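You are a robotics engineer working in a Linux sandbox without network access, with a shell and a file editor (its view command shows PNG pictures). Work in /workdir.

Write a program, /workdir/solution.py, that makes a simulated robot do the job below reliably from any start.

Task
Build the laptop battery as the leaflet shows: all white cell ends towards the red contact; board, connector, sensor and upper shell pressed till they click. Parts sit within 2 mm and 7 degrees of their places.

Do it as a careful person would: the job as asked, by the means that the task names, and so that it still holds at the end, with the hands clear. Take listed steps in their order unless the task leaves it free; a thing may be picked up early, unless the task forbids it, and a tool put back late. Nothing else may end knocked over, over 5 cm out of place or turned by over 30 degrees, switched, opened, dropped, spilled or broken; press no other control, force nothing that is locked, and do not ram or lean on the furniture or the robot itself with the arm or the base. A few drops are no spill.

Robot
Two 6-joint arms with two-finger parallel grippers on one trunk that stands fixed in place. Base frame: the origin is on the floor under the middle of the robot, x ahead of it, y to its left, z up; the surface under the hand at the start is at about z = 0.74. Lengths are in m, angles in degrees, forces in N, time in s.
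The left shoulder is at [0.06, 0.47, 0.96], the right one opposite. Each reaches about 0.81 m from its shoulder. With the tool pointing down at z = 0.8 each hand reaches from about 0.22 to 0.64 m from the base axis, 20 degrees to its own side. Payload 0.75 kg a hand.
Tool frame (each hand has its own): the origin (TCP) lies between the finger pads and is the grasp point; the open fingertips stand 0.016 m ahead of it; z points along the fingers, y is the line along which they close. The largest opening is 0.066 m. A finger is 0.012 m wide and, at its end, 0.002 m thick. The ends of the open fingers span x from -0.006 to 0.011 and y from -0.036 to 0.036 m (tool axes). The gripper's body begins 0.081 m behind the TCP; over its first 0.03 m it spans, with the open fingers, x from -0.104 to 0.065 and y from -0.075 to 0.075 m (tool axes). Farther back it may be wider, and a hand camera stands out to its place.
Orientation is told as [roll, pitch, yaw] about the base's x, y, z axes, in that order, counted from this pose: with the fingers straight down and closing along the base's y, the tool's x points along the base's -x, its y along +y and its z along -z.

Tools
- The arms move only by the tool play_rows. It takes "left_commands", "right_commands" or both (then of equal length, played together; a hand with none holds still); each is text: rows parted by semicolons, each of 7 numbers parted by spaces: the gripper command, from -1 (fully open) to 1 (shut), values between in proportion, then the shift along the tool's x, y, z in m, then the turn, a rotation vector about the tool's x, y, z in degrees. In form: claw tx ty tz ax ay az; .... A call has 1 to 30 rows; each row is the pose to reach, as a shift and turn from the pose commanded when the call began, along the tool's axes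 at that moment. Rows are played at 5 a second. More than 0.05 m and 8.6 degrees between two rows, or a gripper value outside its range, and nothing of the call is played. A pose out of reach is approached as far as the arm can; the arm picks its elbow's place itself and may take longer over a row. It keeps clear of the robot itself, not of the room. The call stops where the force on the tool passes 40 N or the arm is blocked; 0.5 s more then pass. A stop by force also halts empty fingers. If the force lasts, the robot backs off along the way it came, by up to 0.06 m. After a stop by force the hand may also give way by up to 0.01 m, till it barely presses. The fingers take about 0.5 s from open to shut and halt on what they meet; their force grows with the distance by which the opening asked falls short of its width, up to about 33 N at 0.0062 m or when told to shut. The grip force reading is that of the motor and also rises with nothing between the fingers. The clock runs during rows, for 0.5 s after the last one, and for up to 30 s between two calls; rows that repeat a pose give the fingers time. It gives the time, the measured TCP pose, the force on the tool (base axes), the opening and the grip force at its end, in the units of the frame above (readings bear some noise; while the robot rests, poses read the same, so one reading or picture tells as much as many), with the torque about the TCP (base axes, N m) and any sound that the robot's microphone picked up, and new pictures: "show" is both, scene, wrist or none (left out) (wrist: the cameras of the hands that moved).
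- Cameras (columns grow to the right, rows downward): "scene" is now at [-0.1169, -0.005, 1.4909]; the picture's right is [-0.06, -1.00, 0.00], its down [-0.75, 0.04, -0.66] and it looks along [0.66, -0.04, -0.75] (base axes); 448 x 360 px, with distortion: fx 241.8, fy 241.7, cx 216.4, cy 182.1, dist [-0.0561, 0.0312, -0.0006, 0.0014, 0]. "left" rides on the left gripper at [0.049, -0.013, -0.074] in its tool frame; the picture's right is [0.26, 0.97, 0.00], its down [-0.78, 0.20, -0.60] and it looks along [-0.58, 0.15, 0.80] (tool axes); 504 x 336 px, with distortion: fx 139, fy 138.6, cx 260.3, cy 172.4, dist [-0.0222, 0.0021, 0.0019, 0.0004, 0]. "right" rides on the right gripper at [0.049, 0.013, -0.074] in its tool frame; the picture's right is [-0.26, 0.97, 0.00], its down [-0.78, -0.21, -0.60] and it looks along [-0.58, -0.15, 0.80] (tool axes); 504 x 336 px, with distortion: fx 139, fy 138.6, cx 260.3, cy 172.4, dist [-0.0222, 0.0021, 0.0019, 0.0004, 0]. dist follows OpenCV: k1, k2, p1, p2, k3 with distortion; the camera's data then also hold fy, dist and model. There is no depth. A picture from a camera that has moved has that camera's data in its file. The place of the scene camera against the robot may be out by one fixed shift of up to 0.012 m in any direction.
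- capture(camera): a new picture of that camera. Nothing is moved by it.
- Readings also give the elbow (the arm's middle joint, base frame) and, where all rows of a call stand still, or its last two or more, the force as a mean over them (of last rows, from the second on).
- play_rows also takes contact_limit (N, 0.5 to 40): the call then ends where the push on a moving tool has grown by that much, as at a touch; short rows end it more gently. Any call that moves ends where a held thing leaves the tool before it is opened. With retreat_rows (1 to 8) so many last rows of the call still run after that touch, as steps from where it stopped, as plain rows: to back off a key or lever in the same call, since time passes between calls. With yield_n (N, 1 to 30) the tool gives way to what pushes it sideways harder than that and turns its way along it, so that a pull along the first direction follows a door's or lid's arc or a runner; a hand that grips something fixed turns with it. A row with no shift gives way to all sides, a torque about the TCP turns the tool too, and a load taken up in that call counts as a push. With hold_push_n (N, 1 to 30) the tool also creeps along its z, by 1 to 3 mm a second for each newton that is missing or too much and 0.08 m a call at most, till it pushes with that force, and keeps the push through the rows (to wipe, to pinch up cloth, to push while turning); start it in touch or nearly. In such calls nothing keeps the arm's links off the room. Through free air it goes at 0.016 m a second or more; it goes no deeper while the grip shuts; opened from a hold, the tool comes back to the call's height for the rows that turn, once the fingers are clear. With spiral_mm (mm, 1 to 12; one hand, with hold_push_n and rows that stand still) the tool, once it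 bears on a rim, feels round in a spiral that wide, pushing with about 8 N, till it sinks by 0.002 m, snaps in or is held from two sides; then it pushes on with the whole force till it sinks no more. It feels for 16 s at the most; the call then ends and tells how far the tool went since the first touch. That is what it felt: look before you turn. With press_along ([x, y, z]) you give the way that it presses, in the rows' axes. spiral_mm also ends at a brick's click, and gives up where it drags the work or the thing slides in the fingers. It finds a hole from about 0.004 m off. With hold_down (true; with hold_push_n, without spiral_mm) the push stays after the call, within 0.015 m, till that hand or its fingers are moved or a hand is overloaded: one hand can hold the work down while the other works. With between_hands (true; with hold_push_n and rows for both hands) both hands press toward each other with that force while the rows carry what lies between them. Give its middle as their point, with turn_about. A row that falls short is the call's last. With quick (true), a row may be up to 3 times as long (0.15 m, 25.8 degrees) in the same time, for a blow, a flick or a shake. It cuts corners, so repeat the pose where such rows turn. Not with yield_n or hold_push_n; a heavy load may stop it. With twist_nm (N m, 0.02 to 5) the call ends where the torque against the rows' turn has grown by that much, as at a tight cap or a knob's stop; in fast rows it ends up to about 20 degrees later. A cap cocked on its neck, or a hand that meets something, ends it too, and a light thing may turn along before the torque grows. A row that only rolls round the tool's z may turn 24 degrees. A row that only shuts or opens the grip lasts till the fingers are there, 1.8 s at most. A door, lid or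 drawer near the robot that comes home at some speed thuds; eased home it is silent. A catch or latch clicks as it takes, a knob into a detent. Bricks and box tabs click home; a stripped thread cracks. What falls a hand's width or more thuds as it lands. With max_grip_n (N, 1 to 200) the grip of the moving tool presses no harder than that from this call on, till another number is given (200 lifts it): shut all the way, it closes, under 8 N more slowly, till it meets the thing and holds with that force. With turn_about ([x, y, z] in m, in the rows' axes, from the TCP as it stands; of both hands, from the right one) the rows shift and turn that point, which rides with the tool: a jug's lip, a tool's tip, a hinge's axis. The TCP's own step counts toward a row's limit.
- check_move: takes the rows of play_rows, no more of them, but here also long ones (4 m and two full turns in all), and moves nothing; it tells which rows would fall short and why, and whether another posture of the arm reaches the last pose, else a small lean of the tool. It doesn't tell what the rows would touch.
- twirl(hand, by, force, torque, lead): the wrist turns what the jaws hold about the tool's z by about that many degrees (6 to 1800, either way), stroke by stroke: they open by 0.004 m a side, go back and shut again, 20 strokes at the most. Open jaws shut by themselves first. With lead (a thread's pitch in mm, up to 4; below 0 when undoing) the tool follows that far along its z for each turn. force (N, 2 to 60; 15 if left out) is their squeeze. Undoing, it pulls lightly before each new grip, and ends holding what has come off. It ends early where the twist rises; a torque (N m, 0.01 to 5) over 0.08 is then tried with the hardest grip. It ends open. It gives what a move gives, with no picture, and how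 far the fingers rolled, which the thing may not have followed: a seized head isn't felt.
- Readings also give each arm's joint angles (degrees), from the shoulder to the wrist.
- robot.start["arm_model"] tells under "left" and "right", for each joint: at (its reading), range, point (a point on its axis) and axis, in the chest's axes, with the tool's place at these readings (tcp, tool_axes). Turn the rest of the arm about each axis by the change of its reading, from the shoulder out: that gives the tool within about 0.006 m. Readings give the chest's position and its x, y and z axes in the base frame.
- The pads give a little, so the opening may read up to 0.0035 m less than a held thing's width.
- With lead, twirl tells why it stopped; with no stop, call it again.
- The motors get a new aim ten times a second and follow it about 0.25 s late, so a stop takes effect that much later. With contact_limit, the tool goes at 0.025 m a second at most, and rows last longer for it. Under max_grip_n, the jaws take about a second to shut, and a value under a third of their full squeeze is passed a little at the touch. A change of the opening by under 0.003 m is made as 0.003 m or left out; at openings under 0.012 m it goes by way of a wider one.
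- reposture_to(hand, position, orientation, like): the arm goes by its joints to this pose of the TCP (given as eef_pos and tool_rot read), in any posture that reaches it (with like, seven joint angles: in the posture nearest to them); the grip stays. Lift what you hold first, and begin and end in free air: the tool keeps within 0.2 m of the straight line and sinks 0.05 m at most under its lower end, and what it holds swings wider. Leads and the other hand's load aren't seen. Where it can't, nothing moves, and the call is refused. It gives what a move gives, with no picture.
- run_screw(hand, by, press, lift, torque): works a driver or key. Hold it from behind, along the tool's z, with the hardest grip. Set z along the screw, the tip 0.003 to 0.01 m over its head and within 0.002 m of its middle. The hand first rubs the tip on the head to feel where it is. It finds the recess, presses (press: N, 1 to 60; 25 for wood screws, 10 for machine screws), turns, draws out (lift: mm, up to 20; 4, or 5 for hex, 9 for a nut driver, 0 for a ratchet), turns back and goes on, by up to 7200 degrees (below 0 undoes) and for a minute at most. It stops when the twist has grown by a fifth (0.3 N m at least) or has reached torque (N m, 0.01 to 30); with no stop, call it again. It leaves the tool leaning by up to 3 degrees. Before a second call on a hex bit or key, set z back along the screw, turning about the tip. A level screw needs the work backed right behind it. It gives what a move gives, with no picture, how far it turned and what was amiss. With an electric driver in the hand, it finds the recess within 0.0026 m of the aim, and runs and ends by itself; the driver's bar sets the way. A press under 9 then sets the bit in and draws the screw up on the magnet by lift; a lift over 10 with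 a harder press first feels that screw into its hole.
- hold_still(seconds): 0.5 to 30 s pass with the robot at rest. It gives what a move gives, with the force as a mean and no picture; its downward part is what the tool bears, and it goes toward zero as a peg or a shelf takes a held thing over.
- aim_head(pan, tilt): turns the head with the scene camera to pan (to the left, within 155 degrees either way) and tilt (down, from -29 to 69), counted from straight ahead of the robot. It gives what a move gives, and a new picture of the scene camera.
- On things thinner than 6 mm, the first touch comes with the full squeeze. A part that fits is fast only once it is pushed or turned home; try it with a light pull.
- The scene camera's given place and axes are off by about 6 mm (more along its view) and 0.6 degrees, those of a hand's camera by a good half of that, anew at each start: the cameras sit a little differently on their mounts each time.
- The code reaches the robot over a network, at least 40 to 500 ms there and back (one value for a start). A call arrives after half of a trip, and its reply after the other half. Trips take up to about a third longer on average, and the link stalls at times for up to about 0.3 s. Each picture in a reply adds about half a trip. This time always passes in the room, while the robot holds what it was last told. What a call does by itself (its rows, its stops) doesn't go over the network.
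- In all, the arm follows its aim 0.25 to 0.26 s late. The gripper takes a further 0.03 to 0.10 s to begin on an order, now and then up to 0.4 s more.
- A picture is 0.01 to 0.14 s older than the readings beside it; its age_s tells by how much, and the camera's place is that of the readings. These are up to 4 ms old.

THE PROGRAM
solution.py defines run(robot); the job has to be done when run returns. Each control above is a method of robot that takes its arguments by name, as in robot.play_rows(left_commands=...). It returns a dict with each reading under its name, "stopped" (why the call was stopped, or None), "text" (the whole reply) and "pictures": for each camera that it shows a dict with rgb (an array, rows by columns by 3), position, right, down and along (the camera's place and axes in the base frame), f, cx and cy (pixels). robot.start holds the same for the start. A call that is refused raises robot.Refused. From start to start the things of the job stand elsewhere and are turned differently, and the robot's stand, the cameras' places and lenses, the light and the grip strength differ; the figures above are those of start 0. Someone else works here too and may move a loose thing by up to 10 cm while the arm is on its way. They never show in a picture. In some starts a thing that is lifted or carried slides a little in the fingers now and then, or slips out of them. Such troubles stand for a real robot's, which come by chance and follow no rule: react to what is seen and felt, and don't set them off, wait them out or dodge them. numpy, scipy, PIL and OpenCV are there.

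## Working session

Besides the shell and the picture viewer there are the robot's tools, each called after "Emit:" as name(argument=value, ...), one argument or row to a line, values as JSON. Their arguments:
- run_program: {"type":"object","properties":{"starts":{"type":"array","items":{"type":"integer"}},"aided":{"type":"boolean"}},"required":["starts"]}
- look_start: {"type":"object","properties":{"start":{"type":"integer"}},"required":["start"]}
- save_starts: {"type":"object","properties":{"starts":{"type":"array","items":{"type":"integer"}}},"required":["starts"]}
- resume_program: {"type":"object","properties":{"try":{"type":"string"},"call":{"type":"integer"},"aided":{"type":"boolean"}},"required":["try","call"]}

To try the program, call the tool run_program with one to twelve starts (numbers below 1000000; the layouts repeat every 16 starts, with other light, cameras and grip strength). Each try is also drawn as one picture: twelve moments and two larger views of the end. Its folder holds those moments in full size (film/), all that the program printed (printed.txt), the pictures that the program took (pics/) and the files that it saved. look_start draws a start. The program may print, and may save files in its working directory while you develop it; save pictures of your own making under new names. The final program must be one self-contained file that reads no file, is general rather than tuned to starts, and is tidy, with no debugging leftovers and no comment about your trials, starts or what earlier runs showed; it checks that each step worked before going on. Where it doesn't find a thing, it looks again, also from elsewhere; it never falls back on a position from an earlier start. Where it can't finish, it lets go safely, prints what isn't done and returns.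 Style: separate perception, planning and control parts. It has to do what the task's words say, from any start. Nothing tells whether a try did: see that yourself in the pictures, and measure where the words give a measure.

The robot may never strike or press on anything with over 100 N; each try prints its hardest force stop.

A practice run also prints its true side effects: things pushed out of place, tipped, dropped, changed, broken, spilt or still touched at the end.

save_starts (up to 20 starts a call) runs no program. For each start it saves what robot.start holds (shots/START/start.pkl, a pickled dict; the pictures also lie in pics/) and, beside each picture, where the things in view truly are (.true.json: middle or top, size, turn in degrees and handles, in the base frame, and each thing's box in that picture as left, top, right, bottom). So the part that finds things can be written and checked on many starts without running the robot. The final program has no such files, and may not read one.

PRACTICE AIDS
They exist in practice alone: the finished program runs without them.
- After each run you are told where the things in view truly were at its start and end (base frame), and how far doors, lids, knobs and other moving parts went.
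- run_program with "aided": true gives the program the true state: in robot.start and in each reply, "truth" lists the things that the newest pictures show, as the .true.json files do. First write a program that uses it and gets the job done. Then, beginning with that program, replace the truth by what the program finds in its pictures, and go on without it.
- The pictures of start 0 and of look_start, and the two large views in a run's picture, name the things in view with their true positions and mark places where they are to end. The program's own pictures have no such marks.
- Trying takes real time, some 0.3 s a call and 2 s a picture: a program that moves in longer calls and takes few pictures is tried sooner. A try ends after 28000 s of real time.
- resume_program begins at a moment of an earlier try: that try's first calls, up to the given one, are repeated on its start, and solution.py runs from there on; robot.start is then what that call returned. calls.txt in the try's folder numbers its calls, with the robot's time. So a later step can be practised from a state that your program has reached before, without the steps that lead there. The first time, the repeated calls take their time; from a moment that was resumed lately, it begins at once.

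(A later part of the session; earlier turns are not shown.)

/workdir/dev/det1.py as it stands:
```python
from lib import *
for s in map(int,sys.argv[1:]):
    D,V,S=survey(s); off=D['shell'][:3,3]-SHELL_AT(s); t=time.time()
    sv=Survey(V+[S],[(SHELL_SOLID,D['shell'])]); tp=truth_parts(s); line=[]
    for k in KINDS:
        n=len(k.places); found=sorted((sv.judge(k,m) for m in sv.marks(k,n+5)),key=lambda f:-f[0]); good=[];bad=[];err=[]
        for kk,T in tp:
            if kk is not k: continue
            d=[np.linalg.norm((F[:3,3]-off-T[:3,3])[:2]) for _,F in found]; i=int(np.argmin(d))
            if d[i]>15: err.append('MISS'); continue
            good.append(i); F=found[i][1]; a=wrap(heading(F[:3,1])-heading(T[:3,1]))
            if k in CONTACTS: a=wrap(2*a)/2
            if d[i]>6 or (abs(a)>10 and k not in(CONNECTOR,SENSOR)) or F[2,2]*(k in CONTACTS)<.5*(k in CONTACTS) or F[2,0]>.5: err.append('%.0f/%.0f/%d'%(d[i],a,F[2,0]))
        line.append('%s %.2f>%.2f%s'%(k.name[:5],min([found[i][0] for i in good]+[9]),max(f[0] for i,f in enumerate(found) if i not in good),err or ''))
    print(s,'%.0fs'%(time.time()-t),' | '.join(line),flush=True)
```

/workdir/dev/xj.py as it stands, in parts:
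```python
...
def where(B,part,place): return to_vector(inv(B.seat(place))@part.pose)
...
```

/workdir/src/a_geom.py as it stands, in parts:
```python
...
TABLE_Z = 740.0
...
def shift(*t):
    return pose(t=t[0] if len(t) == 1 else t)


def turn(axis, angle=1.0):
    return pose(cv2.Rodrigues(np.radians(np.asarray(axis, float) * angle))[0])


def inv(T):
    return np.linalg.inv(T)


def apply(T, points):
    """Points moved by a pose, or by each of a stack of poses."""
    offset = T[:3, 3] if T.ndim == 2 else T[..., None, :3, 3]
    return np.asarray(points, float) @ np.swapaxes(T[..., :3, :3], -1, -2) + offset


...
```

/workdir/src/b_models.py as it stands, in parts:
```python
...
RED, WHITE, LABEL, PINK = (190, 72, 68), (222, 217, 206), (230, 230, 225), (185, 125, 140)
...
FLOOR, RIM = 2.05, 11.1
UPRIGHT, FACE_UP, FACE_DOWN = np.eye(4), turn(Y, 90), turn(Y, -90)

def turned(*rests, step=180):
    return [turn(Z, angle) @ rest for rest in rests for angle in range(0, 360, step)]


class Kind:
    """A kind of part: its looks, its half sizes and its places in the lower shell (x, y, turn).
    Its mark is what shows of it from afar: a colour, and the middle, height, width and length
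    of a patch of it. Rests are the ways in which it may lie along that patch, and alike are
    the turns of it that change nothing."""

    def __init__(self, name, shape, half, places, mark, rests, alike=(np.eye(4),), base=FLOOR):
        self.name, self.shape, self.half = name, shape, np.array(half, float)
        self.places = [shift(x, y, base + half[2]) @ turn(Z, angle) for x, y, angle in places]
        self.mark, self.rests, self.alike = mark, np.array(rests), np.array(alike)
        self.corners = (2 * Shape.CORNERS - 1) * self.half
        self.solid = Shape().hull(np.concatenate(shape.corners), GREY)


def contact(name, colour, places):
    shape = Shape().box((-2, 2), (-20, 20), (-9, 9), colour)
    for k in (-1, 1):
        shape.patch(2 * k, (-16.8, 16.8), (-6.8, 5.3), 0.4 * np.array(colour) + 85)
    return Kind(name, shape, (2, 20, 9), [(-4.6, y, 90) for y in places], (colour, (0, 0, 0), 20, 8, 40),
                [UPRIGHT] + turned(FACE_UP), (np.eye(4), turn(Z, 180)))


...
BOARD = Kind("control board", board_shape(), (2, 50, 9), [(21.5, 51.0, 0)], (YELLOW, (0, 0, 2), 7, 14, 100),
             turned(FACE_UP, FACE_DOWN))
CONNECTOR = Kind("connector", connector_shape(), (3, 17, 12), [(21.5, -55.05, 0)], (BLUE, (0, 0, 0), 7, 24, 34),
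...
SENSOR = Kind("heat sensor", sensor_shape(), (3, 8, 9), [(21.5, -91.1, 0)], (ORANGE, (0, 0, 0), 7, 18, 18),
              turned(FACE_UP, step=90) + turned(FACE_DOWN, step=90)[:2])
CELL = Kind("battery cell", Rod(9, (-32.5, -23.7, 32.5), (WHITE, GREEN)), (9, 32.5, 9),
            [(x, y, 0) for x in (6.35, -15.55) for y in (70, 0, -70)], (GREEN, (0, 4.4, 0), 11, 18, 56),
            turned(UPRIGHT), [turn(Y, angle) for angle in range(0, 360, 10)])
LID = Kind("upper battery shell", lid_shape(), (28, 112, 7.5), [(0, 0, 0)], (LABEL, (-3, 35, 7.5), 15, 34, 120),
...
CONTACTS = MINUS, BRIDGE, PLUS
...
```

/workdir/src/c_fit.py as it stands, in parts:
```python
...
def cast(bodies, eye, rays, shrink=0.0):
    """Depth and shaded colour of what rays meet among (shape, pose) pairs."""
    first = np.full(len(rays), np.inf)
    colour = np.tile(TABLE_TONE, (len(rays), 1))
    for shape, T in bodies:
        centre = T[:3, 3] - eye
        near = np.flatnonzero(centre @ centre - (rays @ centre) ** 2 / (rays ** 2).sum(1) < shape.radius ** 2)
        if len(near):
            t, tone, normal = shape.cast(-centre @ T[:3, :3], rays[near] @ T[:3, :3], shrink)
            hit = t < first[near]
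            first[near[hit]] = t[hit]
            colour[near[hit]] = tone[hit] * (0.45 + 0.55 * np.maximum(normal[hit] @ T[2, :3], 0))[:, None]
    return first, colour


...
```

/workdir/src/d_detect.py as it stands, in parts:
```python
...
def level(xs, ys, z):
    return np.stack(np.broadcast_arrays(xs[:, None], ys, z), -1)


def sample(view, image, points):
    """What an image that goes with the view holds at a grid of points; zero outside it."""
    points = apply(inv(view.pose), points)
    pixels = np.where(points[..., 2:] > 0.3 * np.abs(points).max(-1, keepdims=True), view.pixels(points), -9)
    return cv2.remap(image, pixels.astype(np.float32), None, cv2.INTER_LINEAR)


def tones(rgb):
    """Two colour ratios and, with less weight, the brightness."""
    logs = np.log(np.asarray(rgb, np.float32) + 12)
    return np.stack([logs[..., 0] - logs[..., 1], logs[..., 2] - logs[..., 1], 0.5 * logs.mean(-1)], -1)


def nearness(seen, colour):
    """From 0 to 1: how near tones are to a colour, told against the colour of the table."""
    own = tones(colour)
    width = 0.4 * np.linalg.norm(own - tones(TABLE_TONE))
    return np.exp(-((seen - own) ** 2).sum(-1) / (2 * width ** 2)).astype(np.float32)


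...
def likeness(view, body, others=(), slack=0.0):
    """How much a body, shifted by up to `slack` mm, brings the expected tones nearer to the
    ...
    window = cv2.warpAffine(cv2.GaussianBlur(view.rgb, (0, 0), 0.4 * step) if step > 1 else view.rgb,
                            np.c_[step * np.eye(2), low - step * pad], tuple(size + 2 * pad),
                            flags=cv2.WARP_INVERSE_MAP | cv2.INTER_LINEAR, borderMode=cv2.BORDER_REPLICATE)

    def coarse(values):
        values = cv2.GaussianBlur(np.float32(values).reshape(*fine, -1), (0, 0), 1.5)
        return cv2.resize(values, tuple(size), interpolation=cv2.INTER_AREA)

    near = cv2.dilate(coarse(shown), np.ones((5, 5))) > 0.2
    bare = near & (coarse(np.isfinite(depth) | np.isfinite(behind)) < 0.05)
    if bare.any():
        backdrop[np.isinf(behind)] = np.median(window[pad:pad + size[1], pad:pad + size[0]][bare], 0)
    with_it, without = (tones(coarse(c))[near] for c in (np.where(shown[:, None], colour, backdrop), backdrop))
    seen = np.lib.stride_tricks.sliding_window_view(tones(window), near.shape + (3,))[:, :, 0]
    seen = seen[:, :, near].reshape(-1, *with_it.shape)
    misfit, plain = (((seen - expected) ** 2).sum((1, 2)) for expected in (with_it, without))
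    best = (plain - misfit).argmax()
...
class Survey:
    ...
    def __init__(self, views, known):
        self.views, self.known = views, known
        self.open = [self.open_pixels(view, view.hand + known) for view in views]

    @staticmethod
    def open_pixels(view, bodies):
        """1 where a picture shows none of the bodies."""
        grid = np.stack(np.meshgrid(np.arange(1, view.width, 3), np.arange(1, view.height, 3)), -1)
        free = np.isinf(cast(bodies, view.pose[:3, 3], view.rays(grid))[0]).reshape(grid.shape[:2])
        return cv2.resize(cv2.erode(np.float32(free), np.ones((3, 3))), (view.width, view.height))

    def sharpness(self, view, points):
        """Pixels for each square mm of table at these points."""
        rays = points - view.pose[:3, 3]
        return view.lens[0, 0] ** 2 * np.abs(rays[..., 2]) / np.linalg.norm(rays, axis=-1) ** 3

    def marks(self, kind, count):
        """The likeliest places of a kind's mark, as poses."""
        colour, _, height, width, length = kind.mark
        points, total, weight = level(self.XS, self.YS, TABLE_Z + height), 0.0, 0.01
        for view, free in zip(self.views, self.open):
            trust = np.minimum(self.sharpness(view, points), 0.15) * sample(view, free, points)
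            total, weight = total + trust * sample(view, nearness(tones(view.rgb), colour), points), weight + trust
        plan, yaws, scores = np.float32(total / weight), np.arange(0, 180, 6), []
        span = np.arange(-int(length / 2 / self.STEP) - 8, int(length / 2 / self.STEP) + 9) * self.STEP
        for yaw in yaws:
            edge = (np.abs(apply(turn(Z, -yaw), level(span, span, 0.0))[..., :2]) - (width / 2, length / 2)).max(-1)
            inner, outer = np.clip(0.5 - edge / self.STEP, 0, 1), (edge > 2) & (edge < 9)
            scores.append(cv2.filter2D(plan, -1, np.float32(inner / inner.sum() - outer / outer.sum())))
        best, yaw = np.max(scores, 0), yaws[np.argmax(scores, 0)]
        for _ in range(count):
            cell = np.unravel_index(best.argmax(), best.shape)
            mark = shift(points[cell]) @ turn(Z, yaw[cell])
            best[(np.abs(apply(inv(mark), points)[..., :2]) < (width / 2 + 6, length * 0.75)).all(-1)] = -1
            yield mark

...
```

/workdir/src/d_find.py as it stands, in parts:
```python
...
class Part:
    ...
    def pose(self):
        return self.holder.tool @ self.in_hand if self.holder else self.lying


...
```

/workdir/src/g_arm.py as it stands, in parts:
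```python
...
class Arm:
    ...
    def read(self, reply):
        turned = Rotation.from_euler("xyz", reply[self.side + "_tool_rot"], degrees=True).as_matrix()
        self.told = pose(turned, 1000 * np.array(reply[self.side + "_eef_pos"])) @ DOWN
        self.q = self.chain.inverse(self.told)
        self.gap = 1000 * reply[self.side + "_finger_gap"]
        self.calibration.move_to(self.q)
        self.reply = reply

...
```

View /workdir/v/a.png

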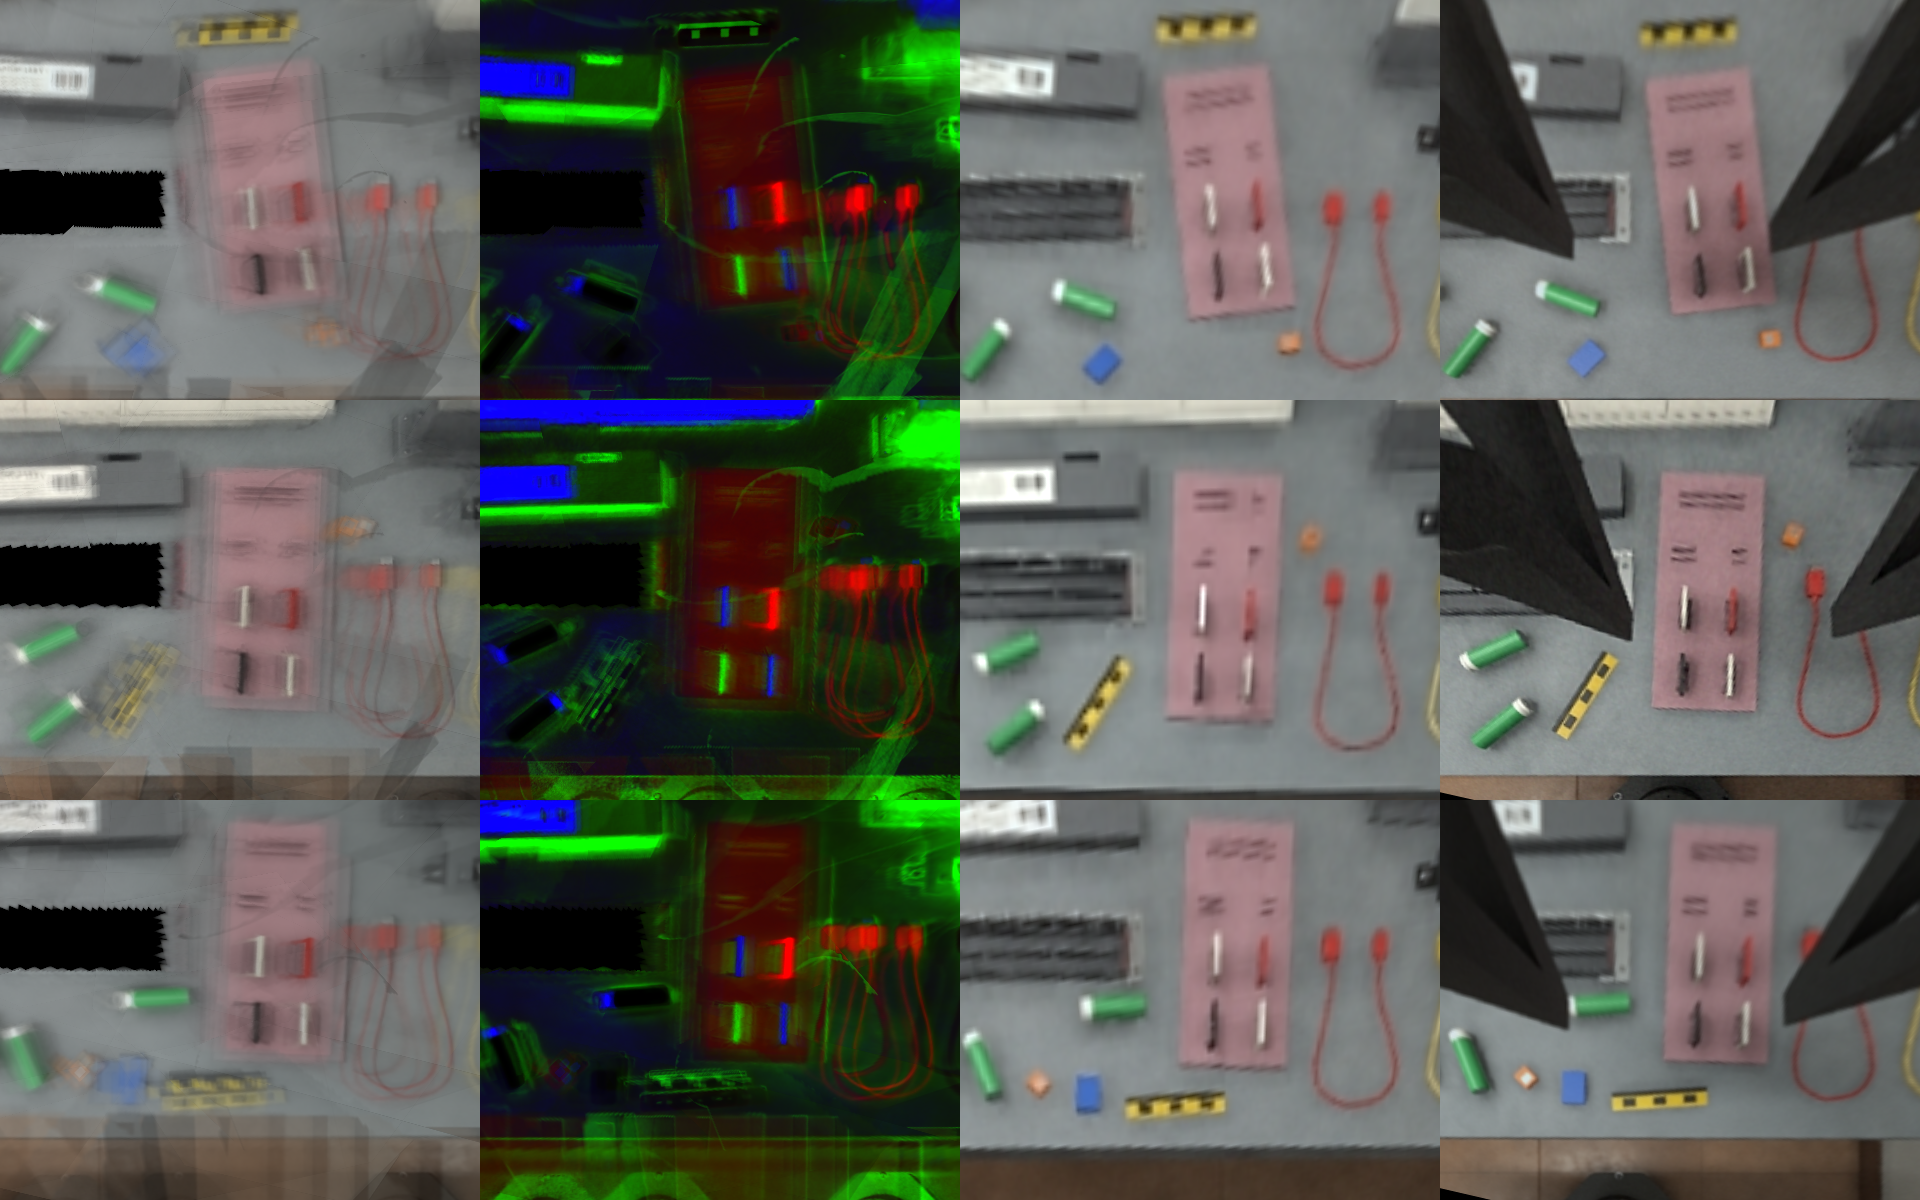

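```bash
cd /workdir; python3 - <<'E'
s=open('src/b_models.py').read()
s=s.replace('''of a patch of it. Rests are the ways in which it may lie along that patch, and alike are
    the turns of it that change nothing."""''','''of a patch of it. Rests are the ways in which it is laid out along that patch, falls those
    in which it may lie after a fall, and alike are the turns of it that change nothing."""''')
s=s.replace("mark, rests, alike=(np.eye(4),), base=FLOOR):","mark, rests, falls=(), alike=(UPRIGHT,), base=FLOOR):")
s=s.replace("self.mark, self.rests, self.alike = mark, np.array(rests), np.array(alike)","self.mark, self.rests, self.falls, self.alike = mark, rests, list(falls), np.array(alike)")
s=s.replace('''(colour, (0, 0, 0), 20, 8, 40),
                [UPRIGHT] + turned(FACE_UP), (np.eye(4), turn(Z, 180)))''','''(colour, (0, 0, 0), 22, 6, 40),
                [UPRIGHT], turned(FACE_UP), turned(UPRIGHT))''')
s=s.replace("turned(FACE_UP, FACE_DOWN))","turned(FACE_UP), turned(FACE_DOWN))")
s=s.replace("turned(FACE_UP, step=90) + turned(FACE_DOWN, step=90)[:2])","turned(FACE_UP, 90), turned(FACE_DOWN, 90)[:2])")
s=s.replace('''def turned(*rests, step=180):
    return [turn(Z, angle) @ rest for rest in rests for angle in range(0, 360, step)]''','''def turned(rest, step=180):
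    return [turn(Z, angle) @ rest for angle in range(0, 360, step)]''')
s=s.replace("turned(UPRIGHT), [turn(Y, angle)","turned(UPRIGHT), alike=[turn(Y, angle)")
open('src/b_models.py','w').write(s)
s=open('src/c_fit.py').read()
s=s.replace("(0.45 + 0.55 * np.maximum(normal[hit] @ T[2, :3], 0))","(0.6 + 0.4 * np.maximum(normal[hit] @ T[2, :3], 0))")
open('src/c_fit.py','w').write(s)
s=open('src/d_detect.py').read()
s=s.replace("0.5 * logs.mean(-1)","0.8 * logs.mean(-1)")
s=s.replace("np.ones((5, 5))) > 0.2","np.ones((7, 7))) > 0.2")
a=s.index('    def marks(self'); 
s=s[:a]+'''    def plan(self, colour, points):
        """How much the pictures together show a colour at a grid of points."""
        total, weight = 0.0, 0.01
        for view, seen, free in zip(self.views, self.tones, self.open):
            trust = np.minimum(self.sharpness(view, points), 0.15) * sample(view, free, points)
            total, weight = total + trust * sample(view, nearness(seen, colour), points), weight + trust
        return np.float32(total / weight)

    def marks(self, kind, count):
        """The likeliest places of a kind's mark, as poses."""
        colour, _, height, width, length = kind.mark
        points, half = level(self.XS, self.YS, TABLE_Z + height), np.array([width, length]) / 2
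        plan, yaws, scores = self.plan(colour, points), np.arange(0, 180, 6), []
        span = np.arange(-int(half[1] / self.STEP) - 8, int(half[1] / self.STEP) + 9) * self.STEP
        for yaw in yaws:
            local = apply(turn(Z, -yaw), level(span, span, 0.0))[..., :2]

            def mean(centre, size):
                box = np.clip(0.5 - (np.abs(local - centre) - size).max(-1) / self.STEP, 0, 1)
                return cv2.filter2D(plan, -1, np.float32(box / box.sum()))

            flanks = [mean(side * (half + 7) * axis, np.where(axis, 3, half)) for axis in np.eye(2) for side in (-1, 1)]
            scores.append(mean(0, half) - 0.5 * np.max(flanks, 0) - 0.6 * np.mean(flanks, 0))
        best, yaw = np.max(scores, 0), yaws[np.argmax(scores, 0)]
        if kind in CONTACTS:
            best *= 1 + 3 * cv2.blur(self.plan(PINK, points) > 0.7 * np.float32(1), (17, 17)) if 0 else 1 + 3 * self.on_rest
        for _ in range(count):
            cell = np.unravel_index(best.argmax(), best.shape)
            mark = shift(points[cell]) @ turn(Z, yaw[cell])
            yield mark, float(self.on_rest[cell]) * (kind in CONTACTS)
            best[(np.abs(apply(inv(mark), points)[..., :2]) < half * (1, 1.5) + (6, 0)).all(-1)] = -1

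    def judge(self, kind, mark, rests):
        """The share of the pictures' tones that a part at a mark explains at best, and its pose."""
        spot = mark[None, None, :3, 3]
        worth = [float((self.sharpness(view, spot) * sample(view, free, spot))[0, 0])
                 for view, free in zip(self.views, self.open)]
        views = [self.views[k] for k in np.argsort(worth)[::-1][:3] if worth[k] > 0]
        best = -1.0, mark
        for rest in rests:
            T = mark @ rest @ shift(np.negative(kind.mark[1]))
            T[2, 3] = TABLE_Z + (6 if rest is UPRIGHT else 2) + np.abs(T[2, :3]) @ kind.half
            shares = [likeness(view, (kind.shape, T), view.hand + self.known, 6) for view in views]
            shares = [share[1] for share in shares if share]
            if shares and np.median(shares) > best[0]:
                best = np.median(shares), T
        return best

    def find(self, kind, count, rests):
        """Scores and poses of things that may be parts of a kind, the best first."""
        found = [(self.judge(kind, mark, rests), bonus) for mark, bonus in self.marks(kind, count)]
        return sorted(((share + 0.4 * bonus, T) for (share, T), bonus in found), key=lambda one: -one[0])
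'''
s=s.replace("1 + 3 * cv2.blur(self.plan(PINK, points) > 0.7 * np.float32(1), (17, 17)) if 0 else ","")
s=s.replace('''        self.open = [self.open_pixels(view, view.hand + known) for view in views]
''','''        self.open = [self.open_pixels(view, view.hand + known) for view in views]
        self.tones = [tones(view.rgb) for view in views]
        self.on_rest = cv2.blur(np.float32(self.plan(PINK, level(self.XS, self.YS, TABLE_Z + 6)) > 0.25), (17, 17))
''')
open('src/d_detect.py','w').write(s)
s=open('dev/det1.py').read()
s=s.replace("sorted((sv.judge(k,m) for m in sv.marks(k,n+5)),key=lambda f:-f[0])","sv.find(k,n+4,k.rests)")
open('dev/det1.py','w').write(s)
E
(dev/py dev/det1.py 16 17 18 19 20 21 & dev/py dev/det1.py 22 23 24 25 26 27; wait)
```

```text
16 17s minus 0.66>0.33 | bridg 0.46>0.45 | plus  0.66>0.57 | contr 0.60>0.09 | conne 0.95>0.51 | heat  0.83>0.38['7/-27/-1'] | batte 0.67>-0.00['10/177/0'] | upper 0.61>-0.02
22 20s minus 0.81>0.26 | bridg 0.62>0.34 | plus  0.71>0.27 | contr 0.62>-0.08 | conne 0.90>0.38 | heat  0.81>0.57 | batte 0.74>-0.51 | upper 0.75>0.08
17 19s minus 0.58>0.55 | bridg 0.32>0.27 | plus  0.81>0.19 | contr 0.70>-0.16 | conne 0.88>0.42 | heat  0.62>0.39 | batte 0.64>-0.47['9/-2/0'] | upper 0.68>0.08
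23 20s minus 0.88>0.37 | bridg 0.45>0.25 | plus  0.85>0.50 | contr 0.34>-0.09 | conne 0.89>0.40 | heat  0.87>0.40 | batte 0.69>-0.05 | upper 0.70>0.22
18 19s minus 0.78>0.26 | bridg 0.31>0.24 | plus  0.73>0.59 | contr 0.53>0.15 | conne 0.93>0.26 | heat  0.82>0.43 | batte 0.72>-0.14['10/-177/0', '10/172/0'] | upper 0.60>0.12
24 18s minus 0.74>0.73 | bridg 0.37>0.36 | plus  1.00>0.49 | contr 0.76>-0.07 | conne 0.89>0.31 | heat  0.76>0.33 | batte 0.72>-0.04['6/0/0'] | upper 0.70>-0.05
19 17s minus 0.85>0.56 | bridg 0.39>0.52 | plus  0.94>0.25 | contr 0.72>-0.33['7/-3/-1'] | conne 0.84>0.49 | heat  0.68>0.37 | batte 0.70>0.13['8/-178/0'] | upper 0.73>0.01
25 18s minus 0.54>0.47 | bridg 0.32>0.26 | plus  0.81>0.47 | contr 0.73>0.01 | conne 0.83>0.36 | heat  0.72>0.44 | batte 0.63>0.83['MISS', '4/-180/0'] | upper 0.60>0.30
20 18s minus 0.74>0.29 | bridg 0.36>0.14 | plus  0.87>0.17 | contr 0.42>-0.14 | conne 0.89>0.30 | heat  0.79>0.57 | batte 0.60>0.01 | upper 0.45>0.33
26 18s minus 0.90>0.40 | bridg 0.68>0.33 | plus  0.77>0.23 | contr 0.77>-0.15 | conne 0.88>0.40 | heat  0.87>0.41 | batte 0.70>-0.10 | upper 0.54>0.11
21 20s minus 0.87>0.44 | bridg 0.37>0.25 | plus  0.87>0.42 | contr 0.26>-0.33 | conne 0.67>0.42 | heat  0.68>0.30 | batte 0.57>-0.28 | upper 0.53>-0.05
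27 20s minus 0.78>0.37 | bridg 0.60>0.26 | plus  0.86>0.40 | contr 0.71>-0.06 | conne 0.94>0.50 | heat  0.37>0.38 | batte 0.70>-0.36['9/-180/0'] | upper 0.63>0.17
```

```bash
cd /workdir && ls && wc -l src/*.py dev/*.py && cat src/a_geom.py src/b_models.py
```

```text
__pycache__
bak
dev
pics
runs
shots
solution.py
src
start0
v
   170 src/a_geom.py
   150 src/b_models.py
   272 src/c_fit.py
   167 src/d_detect.py
   108 src/d_find.py
   134 src/e_kin.py
   154 src/f_plan.py
   110 src/g_arm.py
    19 dev/arm1.py
    16 dev/arm2.py
    23 dev/arm3.py
    42 dev/ba0.py
    54 dev/base.py
    15 dev/det1.py
    51 dev/e1.py
    38 dev/e2.py
    17 dev/e3.py
    26 dev/e4.py
    15 dev/e5.py
    36 dev/e6.py
    43 dev/ex.py
    38 dev/fing0.py
    44 dev/fing1.py
     9 dev/fits.py
    25 dev/kin0.py
    42 dev/lib.py
    22 dev/mont.py
     8 dev/nest1.py
    64 dev/parts1.py
    25 dev/shell3.py
    22 dev/shell4.py
    59 dev/shellfit.py
    47 dev/shellfit2.py
    17 dev/stiff.py
    12 dev/t.py
    38 dev/trace.py
   104 dev/xj.py
  2236 total
import functools
import itertools

import cv2
import numpy as np
from scipy import sparse
from scipy.sparse.linalg import splu
from scipy.spatial import ConvexHull
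from scipy.spatial.transform import Rotation

# ======================================================================================
# Geometry. Lengths are in mm, angles in degrees, poses are 4 x 4 matrices.
# ======================================================================================

X, Y, Z = np.eye(3)
TABLE_Z = 740.0


def unit(v):
    return np.asarray(v, float) / np.linalg.norm(v)


def pose(R=np.eye(3), t=(0, 0, 0)):
    T = np.eye(4)
    T[:3, :3], T[:3, 3] = R, t
    return T


def shift(*t):
    return pose(t=t[0] if len(t) == 1 else t)


def turn(axis, angle=1.0):
    return pose(cv2.Rodrigues(np.radians(np.asarray(axis, float) * angle))[0])


def inv(T):
    return np.linalg.inv(T)


def apply(T, points):
    """Points moved by a pose, or by each of a stack of poses."""
    offset = T[:3, 3] if T.ndim == 2 else T[..., None, :3, 3]
    return np.asarray(points, float) @ np.swapaxes(T[..., :3, :3], -1, -2) + offset


def from_vector(v):
    """The pose for a shift and a rotation vector."""
    return shift(v[:3]) @ turn(v[3:])


def to_vector(T):
    return np.r_[T[:3, 3], Rotation.from_matrix(T[:3, :3]).as_rotvec(degrees=True)]


def about(frame, v):
    """The motion v, told in the given frame, as a motion of the frame's parent."""
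    return frame @ from_vector(v) @ inv(frame)


def distance(A, B):
    """How far two poses lie apart, in mm and degrees."""
    v = to_vector(inv(A) @ B)
    return np.linalg.norm(v[:3]), np.linalg.norm(v[3:])


def between(A, B, step=30.0, angle=6.0):
    """Poses along the straight way from A to B, without A."""
    v = to_vector(inv(A) @ B)
    count = int(max(np.linalg.norm(v[:3]) / step, np.linalg.norm(v[3:]) / angle)) + 1
    return [A @ from_vector(v * k / count) for k in range(1, count + 1)]


def swing(a, b):
    """The least turn that takes direction a to direction b."""
    axis = np.cross(a, b)
    return turn(axis / (np.linalg.norm(axis) + 1e-12), np.degrees(np.arctan2(np.linalg.norm(axis), a @ b)))


def heading(v):
    return np.degrees(np.arctan2(v[1], v[0]))


def wrap(angle):
    return (angle + 180.0) % 360.0 - 180.0


class Shape:
    """Coloured convex solids and the edges that they show in a picture."""

    CORNERS = np.array(list(itertools.product((0, 1), repeat=3)))
    BOX_EDGES = np.array([(a, a | b) for a in range(8) for b in (1, 2, 4) if not a & b])

    def __init__(self):
        self.planes, self.colours, self.corners = [], [], []
        self.edges = np.zeros((0, 2, 3))

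    def box(self, x, y, z, colour, edges=True):
        span = np.sort(np.array([x, y, z], float))
        corners = span[np.arange(3), self.CORNERS]
        self.planes.append(np.c_[np.r_[np.eye(3), -np.eye(3)], np.r_[-span[:, 1], span[:, 0]]])
        self.colours.append(colour)
        self.corners.append(corners)
        return self.lines(corners[self.BOX_EDGES]) if edges else self

    def hull(self, points, colour):
        self.planes.append(np.unique(ConvexHull(points).equations.round(4), axis=0))
        self.colours.append(colour)
        self.corners.append(np.array(points, float))
        return self

    def patch(self, x, y, z, colour):
        """A flat mark on a face; the span across the face is a single number."""
        spans = [np.array(s, float) if np.ndim(s) else s + np.array([-0.01, 0.01]) for s in (x, y, z)]
        edges = Shape().box(*spans, colour).edges
        flat = [np.ndim(s) for s in (x, y, z)].index(0)
        return self.box(*spans, colour, False).lines(edges[(edges[:, :, flat] == spans[flat][0]).all(1)])

    def lines(self, edges):
        self.edges = np.concatenate([self.edges, np.asarray(edges, float)])
        return self

    def radius(self):
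        return np.linalg.norm(np.concatenate(self.corners), axis=1).max()

    def outline(self, eye):
        """The edges for an eye at that place."""
        return self.edges

    def clearance(self, points):
        """At least how far points lie outside the solids."""
        return np.min([(points @ planes[:, :3].T + planes[:, 3]).max(-1) for planes in self.planes], 0)

    def cast(self, eye, rays, shrink=0.0):
        """Where each ray first enters a solid (in ray lengths), its colour and its normal."""
        first = np.full(len(rays), np.inf)
        colour, normal = np.zeros((2, len(rays), 3))
        for planes, tone in zip(self.planes, self.colours):
            slope = rays @ planes[:, :3].T
            slope[slope == 0] = 1e-9
            t = -(planes[:, :3] @ eye + planes[:, 3] + shrink) / slope
            entry = np.where(slope < 0, t, -np.inf)
            near = entry.max(1)
            hit = (near < np.where(slope > 0, t, np.inf).min(1)) & (near > 0) & (near < first)
            first[hit], colour[hit] = near[hit], tone
            normal[hit] = planes[entry[hit].argmax(1), :3]
        return first, colour, normal


class Rod(Shape):
    """A round bar along y, in lengths of different colours."""

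    SIDES = 24

    def __init__(self, radius, ends, colours):
        super().__init__()
        angles = np.arange(self.SIDES) * 2 * np.pi / self.SIDES
        ring = 1.005 * radius * np.c_[np.cos(angles), np.zeros(self.SIDES), np.sin(angles)]
        self.rings = [ring + y * Y for y in ends]
        for first, second, colour in zip(self.rings, self.rings[1:], colours):
            self.hull(np.r_[first, second], colour)
        for ring in self.rings:
            self.lines(np.stack([ring, np.roll(ring, 1, 0)], 1))

    def outline(self, eye):
        across = self.rings[0][:, ::2] - eye[::2]
        bearing = (across[:, 0] * eye[2] - across[:, 1] * eye[0]) / np.linalg.norm(across, axis=1)
        return np.r_[self.edges, [(first[k], second[k]) for k in (bearing.argmin(), bearing.argmax())
                                  for first, second in zip(self.rings, self.rings[1:])]]
# ======================================================================================
# What the things look like. Every part has its origin in its middle and, when it is in
# place, the axes of the base frame. Tones are told against a table of TABLE_TONE.
# ======================================================================================

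TABLE_TONE = np.array([130.0, 130.0, 130.0])
GREY, DARK, BLACK, METAL = (122, 121, 121), (58, 58, 58), (45, 44, 43), (200, 196, 190)
RED, WHITE, LABEL, PINK = (190, 72, 68), (222, 217, 206), (230, 230, 225), (185, 125, 140)
YELLOW, BLUE, ORANGE, GREEN = (205, 177, 55), (75, 115, 192), (225, 132, 65), (68, 156, 91)


def finger_shape(side):
    """One finger of a shut gripper in the tool frame; its inner face is toed in."""
    def inner(x, z):
        return x, side * (0.1 + 0.102 * (16 - z)), z

    def outer(x, z):
        return x, side * (1.5 + 0.44 * (16 - max(z, -38))), z

    face = [(7.8, 16), (-2.1, 16), (-24.6, -45), (18.1, -38)]
    loop = [(19 + 6.8 * np.cos(a), -51.5 + 6.8 * np.sin(a)) for a in np.radians([-90, -60, -30, 0, 25, 50])]
    shape = Shape().box((-19, 17.3), (side * 6.8, side * 24.5), (-85, -57), BLACK, False)
    for corners in (face + [(-25.6, -57), (18.1, -57)], loop + [face[3], (0, -57)]):
        shape.hull([f(*corner) for corner in corners for f in (inner, outer)], BLACK)
    return shape.lines([(inner(*face[0]), inner(*face[1])), (inner(*face[1]), inner(*face[2])),
                        (inner(*face[0]), inner(*face[3])), (outer(*face[0]), outer(*face[3])),
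                        (inner(*face[0]), outer(*face[0])), (inner(1, -0.8), inner(-17.6, -53.7)),
                        (inner(1, -0.8), inner(9, -42))])


OPEN = 66.0
DOWN = np.diag([-1.0, 1, -1, 1])
TIP = shift(3, 0, 16)
FINGERS = {side: finger_shape(side) for side in (-1, 1)}


def fingers(tool, gap):
    return [(shape, tool @ shift(0, side * gap / 2, 0)) for side, shape in FINGERS.items()]


def grey(tone):
    return tone, tone, tone


def shell_shape():
    """The lower shell; its origin is on the table under its middle."""
    shape = Shape().box((-28, 15.75), (-112, 112), (0, 2.05), grey(108), False)
    shape.box((15.75, 28), (-112, 112), (0, 2.05), grey(52), False)
    shape.box((28, 34), (-112, 112), (-1, 0), grey(75), False)
    for k in (-1, 1):
        shape.box((k * 26.65, k * 28), (-112, 112), (0, 9), grey(105), False)
        shape.box((-28, 28), (k * 110.65, k * 112), (0, 9), grey(105), False)
        shape.box((k * 25, k * 26.65), (-110.65, 110.65), (0, 11.1), grey(112), False)
        shape.box((-26.65, 26.65), (k * 109.1, k * 110.65), (0, 11.1), grey(112), False)
        shape.box((-25, 15.75), (k * 107.55, k * 109.1), (2.05, 8.25), DARK if k > 0 else RED)
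    for x, y, z in (28, 112, (0, 9)), (26.65, 110.65, (9, 11.1)), (25, 109.1, (2.05, 11.1)):
        shape.lines(Shape().box((-x, x), (-y, y), z, GREY).edges)
    shape.box((15.75, 18), (-109.1, 109.1), (2.05, 11), GREY)
    for y in (-102.2, -99.45), (-82.75, -79.95), (-75.15, -72.4), (-37.7, -34), (-2.1, 0.6), (101.45, 104.2):
        shape.box((18, 25), y, (2.05, 9.7), grey(110))
    for y in (-70, 0, 70):
        shape.box((-6.1, -3.1), (y - 32.65, y + 32.65), (2.05, 10.5), grey(135))
        for k, x in itertools.product((-1, 1), ((-25, -23.2), (13.95, 15.75))):
            shape.box(x, (y + k * 32.65, y + k * 31.1), (2.05, 4), grey(70))
    return shape


def nest_shape():
    shape = Shape().box((34.15, 39.55), (-113, 113), (0, 4.25), METAL)
    for k in (-1, 1):
        for x in (-34.15, 34.15), (34.15, 39.55):
            shape.box(x, (k * 113, k * 128), (0, 4.25), METAL)
        for x in (-34.15, -28.87), (28.87, 34.15):
            shape.box(x, (k * 96.3, k * 113), (0, 4.25), METAL)
    return shape


SHELL, NEST = shell_shape(), nest_shape()
SHELL_SOLID = Shape().box((-28, 28), (-112, 112), (0, 11.1), GREY).box((-34, 39.5), (-128, 128), (0, 4.25), GREY)
FLOOR, RIM = 2.05, 11.1


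UPRIGHT, FACE_UP, FACE_DOWN = np.eye(4), turn(Y, 90), turn(Y, -90)


def turned(rest, step=180):
    return [turn(Z, angle) @ rest for angle in range(0, 360, step)]


class Kind:
    """A kind of part: its looks, its half sizes and its places in the lower shell (x, y, turn).
    Its mark is what shows of it from afar: a colour, and the middle, height, width and length
    of a patch of it. Rests are the ways in which it is laid out along that patch, falls those
    in which it may lie after a fall, and alike are the turns of it that change nothing."""

    def __init__(self, name, shape, half, places, mark, rests, falls=(), alike=(UPRIGHT,), base=FLOOR):
        self.name, self.shape, self.half = name, shape, np.array(half, float)
        self.places = [shift(x, y, base + half[2]) @ turn(Z, angle) for x, y, angle in places]
        self.mark, self.rests, self.falls, self.alike = mark, rests, list(falls), np.array(alike)
        self.corners = (2 * Shape.CORNERS - 1) * self.half
        self.solid = Shape().hull(np.concatenate(shape.corners), GREY)


def contact(name, colour, places):
    shape = Shape().box((-2, 2), (-20, 20), (-9, 9), colour)
    for k in (-1, 1):
        shape.patch(2 * k, (-16.8, 16.8), (-6.8, 5.3), 0.4 * np.array(colour) + 85)
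    return Kind(name, shape, (2, 20, 9), [(-4.6, y, 90) for y in places], (colour, (0, 0, 0), 22, 6, 40),
                [UPRIGHT], turned(FACE_UP), turned(UPRIGHT))


def board_shape():
    shape = Shape().box((-2, 2), (-50, 50), (-4.5, 9), YELLOW).box((-3, 3), (-50, 50), (-9, -4.5), grey(68))
    for y in (-32, 0, 32):
        shape.patch(-2, (y - 7, y + 7), (-2.7, 5.8), grey(78))
    return shape


def connector_shape():
    shape = Shape().box((-3, 3), (-17, 17), (-12, 12), BLUE)
    for y in 4.1 * np.arange(-3, 4):
        shape.box((-2, 2), (y - 0.8, y + 0.8), (12, 12.02), (200, 180, 130), False)
    return shape


def sensor_shape():
    return Shape().box((-3, 3), (-8, 8), (-9, 9), ORANGE).patch(-3, (-4.9, 4.9), (-2.4, 5.6), (190, 185, 180))


def lid_shape():
    shape = Shape().box((-28, 28), (-112, 112), (-7.5, 7.5), grey(114))
    return shape.patch((-20.05, 14.15), (-25.4, 95.15), 7.5, LABEL).patch((17.8, 25.3), (-72.4, -37.7), 7.5, BLACK)


MINUS = contact("minus contact", grey(50), [105])
BRIDGE = contact("bridge contact", WHITE, [35, -35])
PLUS = contact("plus contact", RED, [-105])
BOARD = Kind("control board", board_shape(), (2, 50, 9), [(21.5, 51.0, 0)], (YELLOW, (0, 0, 2), 7, 14, 100),
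             turned(FACE_UP), turned(FACE_DOWN))
CONNECTOR = Kind("connector", connector_shape(), (3, 17, 12), [(21.5, -55.05, 0)], (BLUE, (0, 0, 0), 7, 24, 34),
                 turned(FACE_UP))
SENSOR = Kind("heat sensor", sensor_shape(), (3, 8, 9), [(21.5, -91.1, 0)], (ORANGE, (0, 0, 0), 7, 18, 18),
              turned(FACE_UP, 90), turned(FACE_DOWN, 90)[:2])
CELL = Kind("battery cell", Rod(9, (-32.5, -23.7, 32.5), (WHITE, GREEN)), (9, 32.5, 9),
            [(x, y, 0) for x in (6.35, -15.55) for y in (70, 0, -70)], (GREEN, (0, 4.4, 0), 11, 18, 56),
            turned(UPRIGHT), alike=[turn(Y, angle) for angle in range(0, 360, 10)])
LID = Kind("upper battery shell", lid_shape(), (28, 112, 7.5), [(0, 0, 0)], (LABEL, (-3, 35, 7.5), 15, 34, 120),
           turned(UPRIGHT), base=9.0)
CONTACTS = MINUS, BRIDGE, PLUS
KINDS = *CONTACTS, BOARD, CONNECTOR, SENSOR, CELL, LID
```

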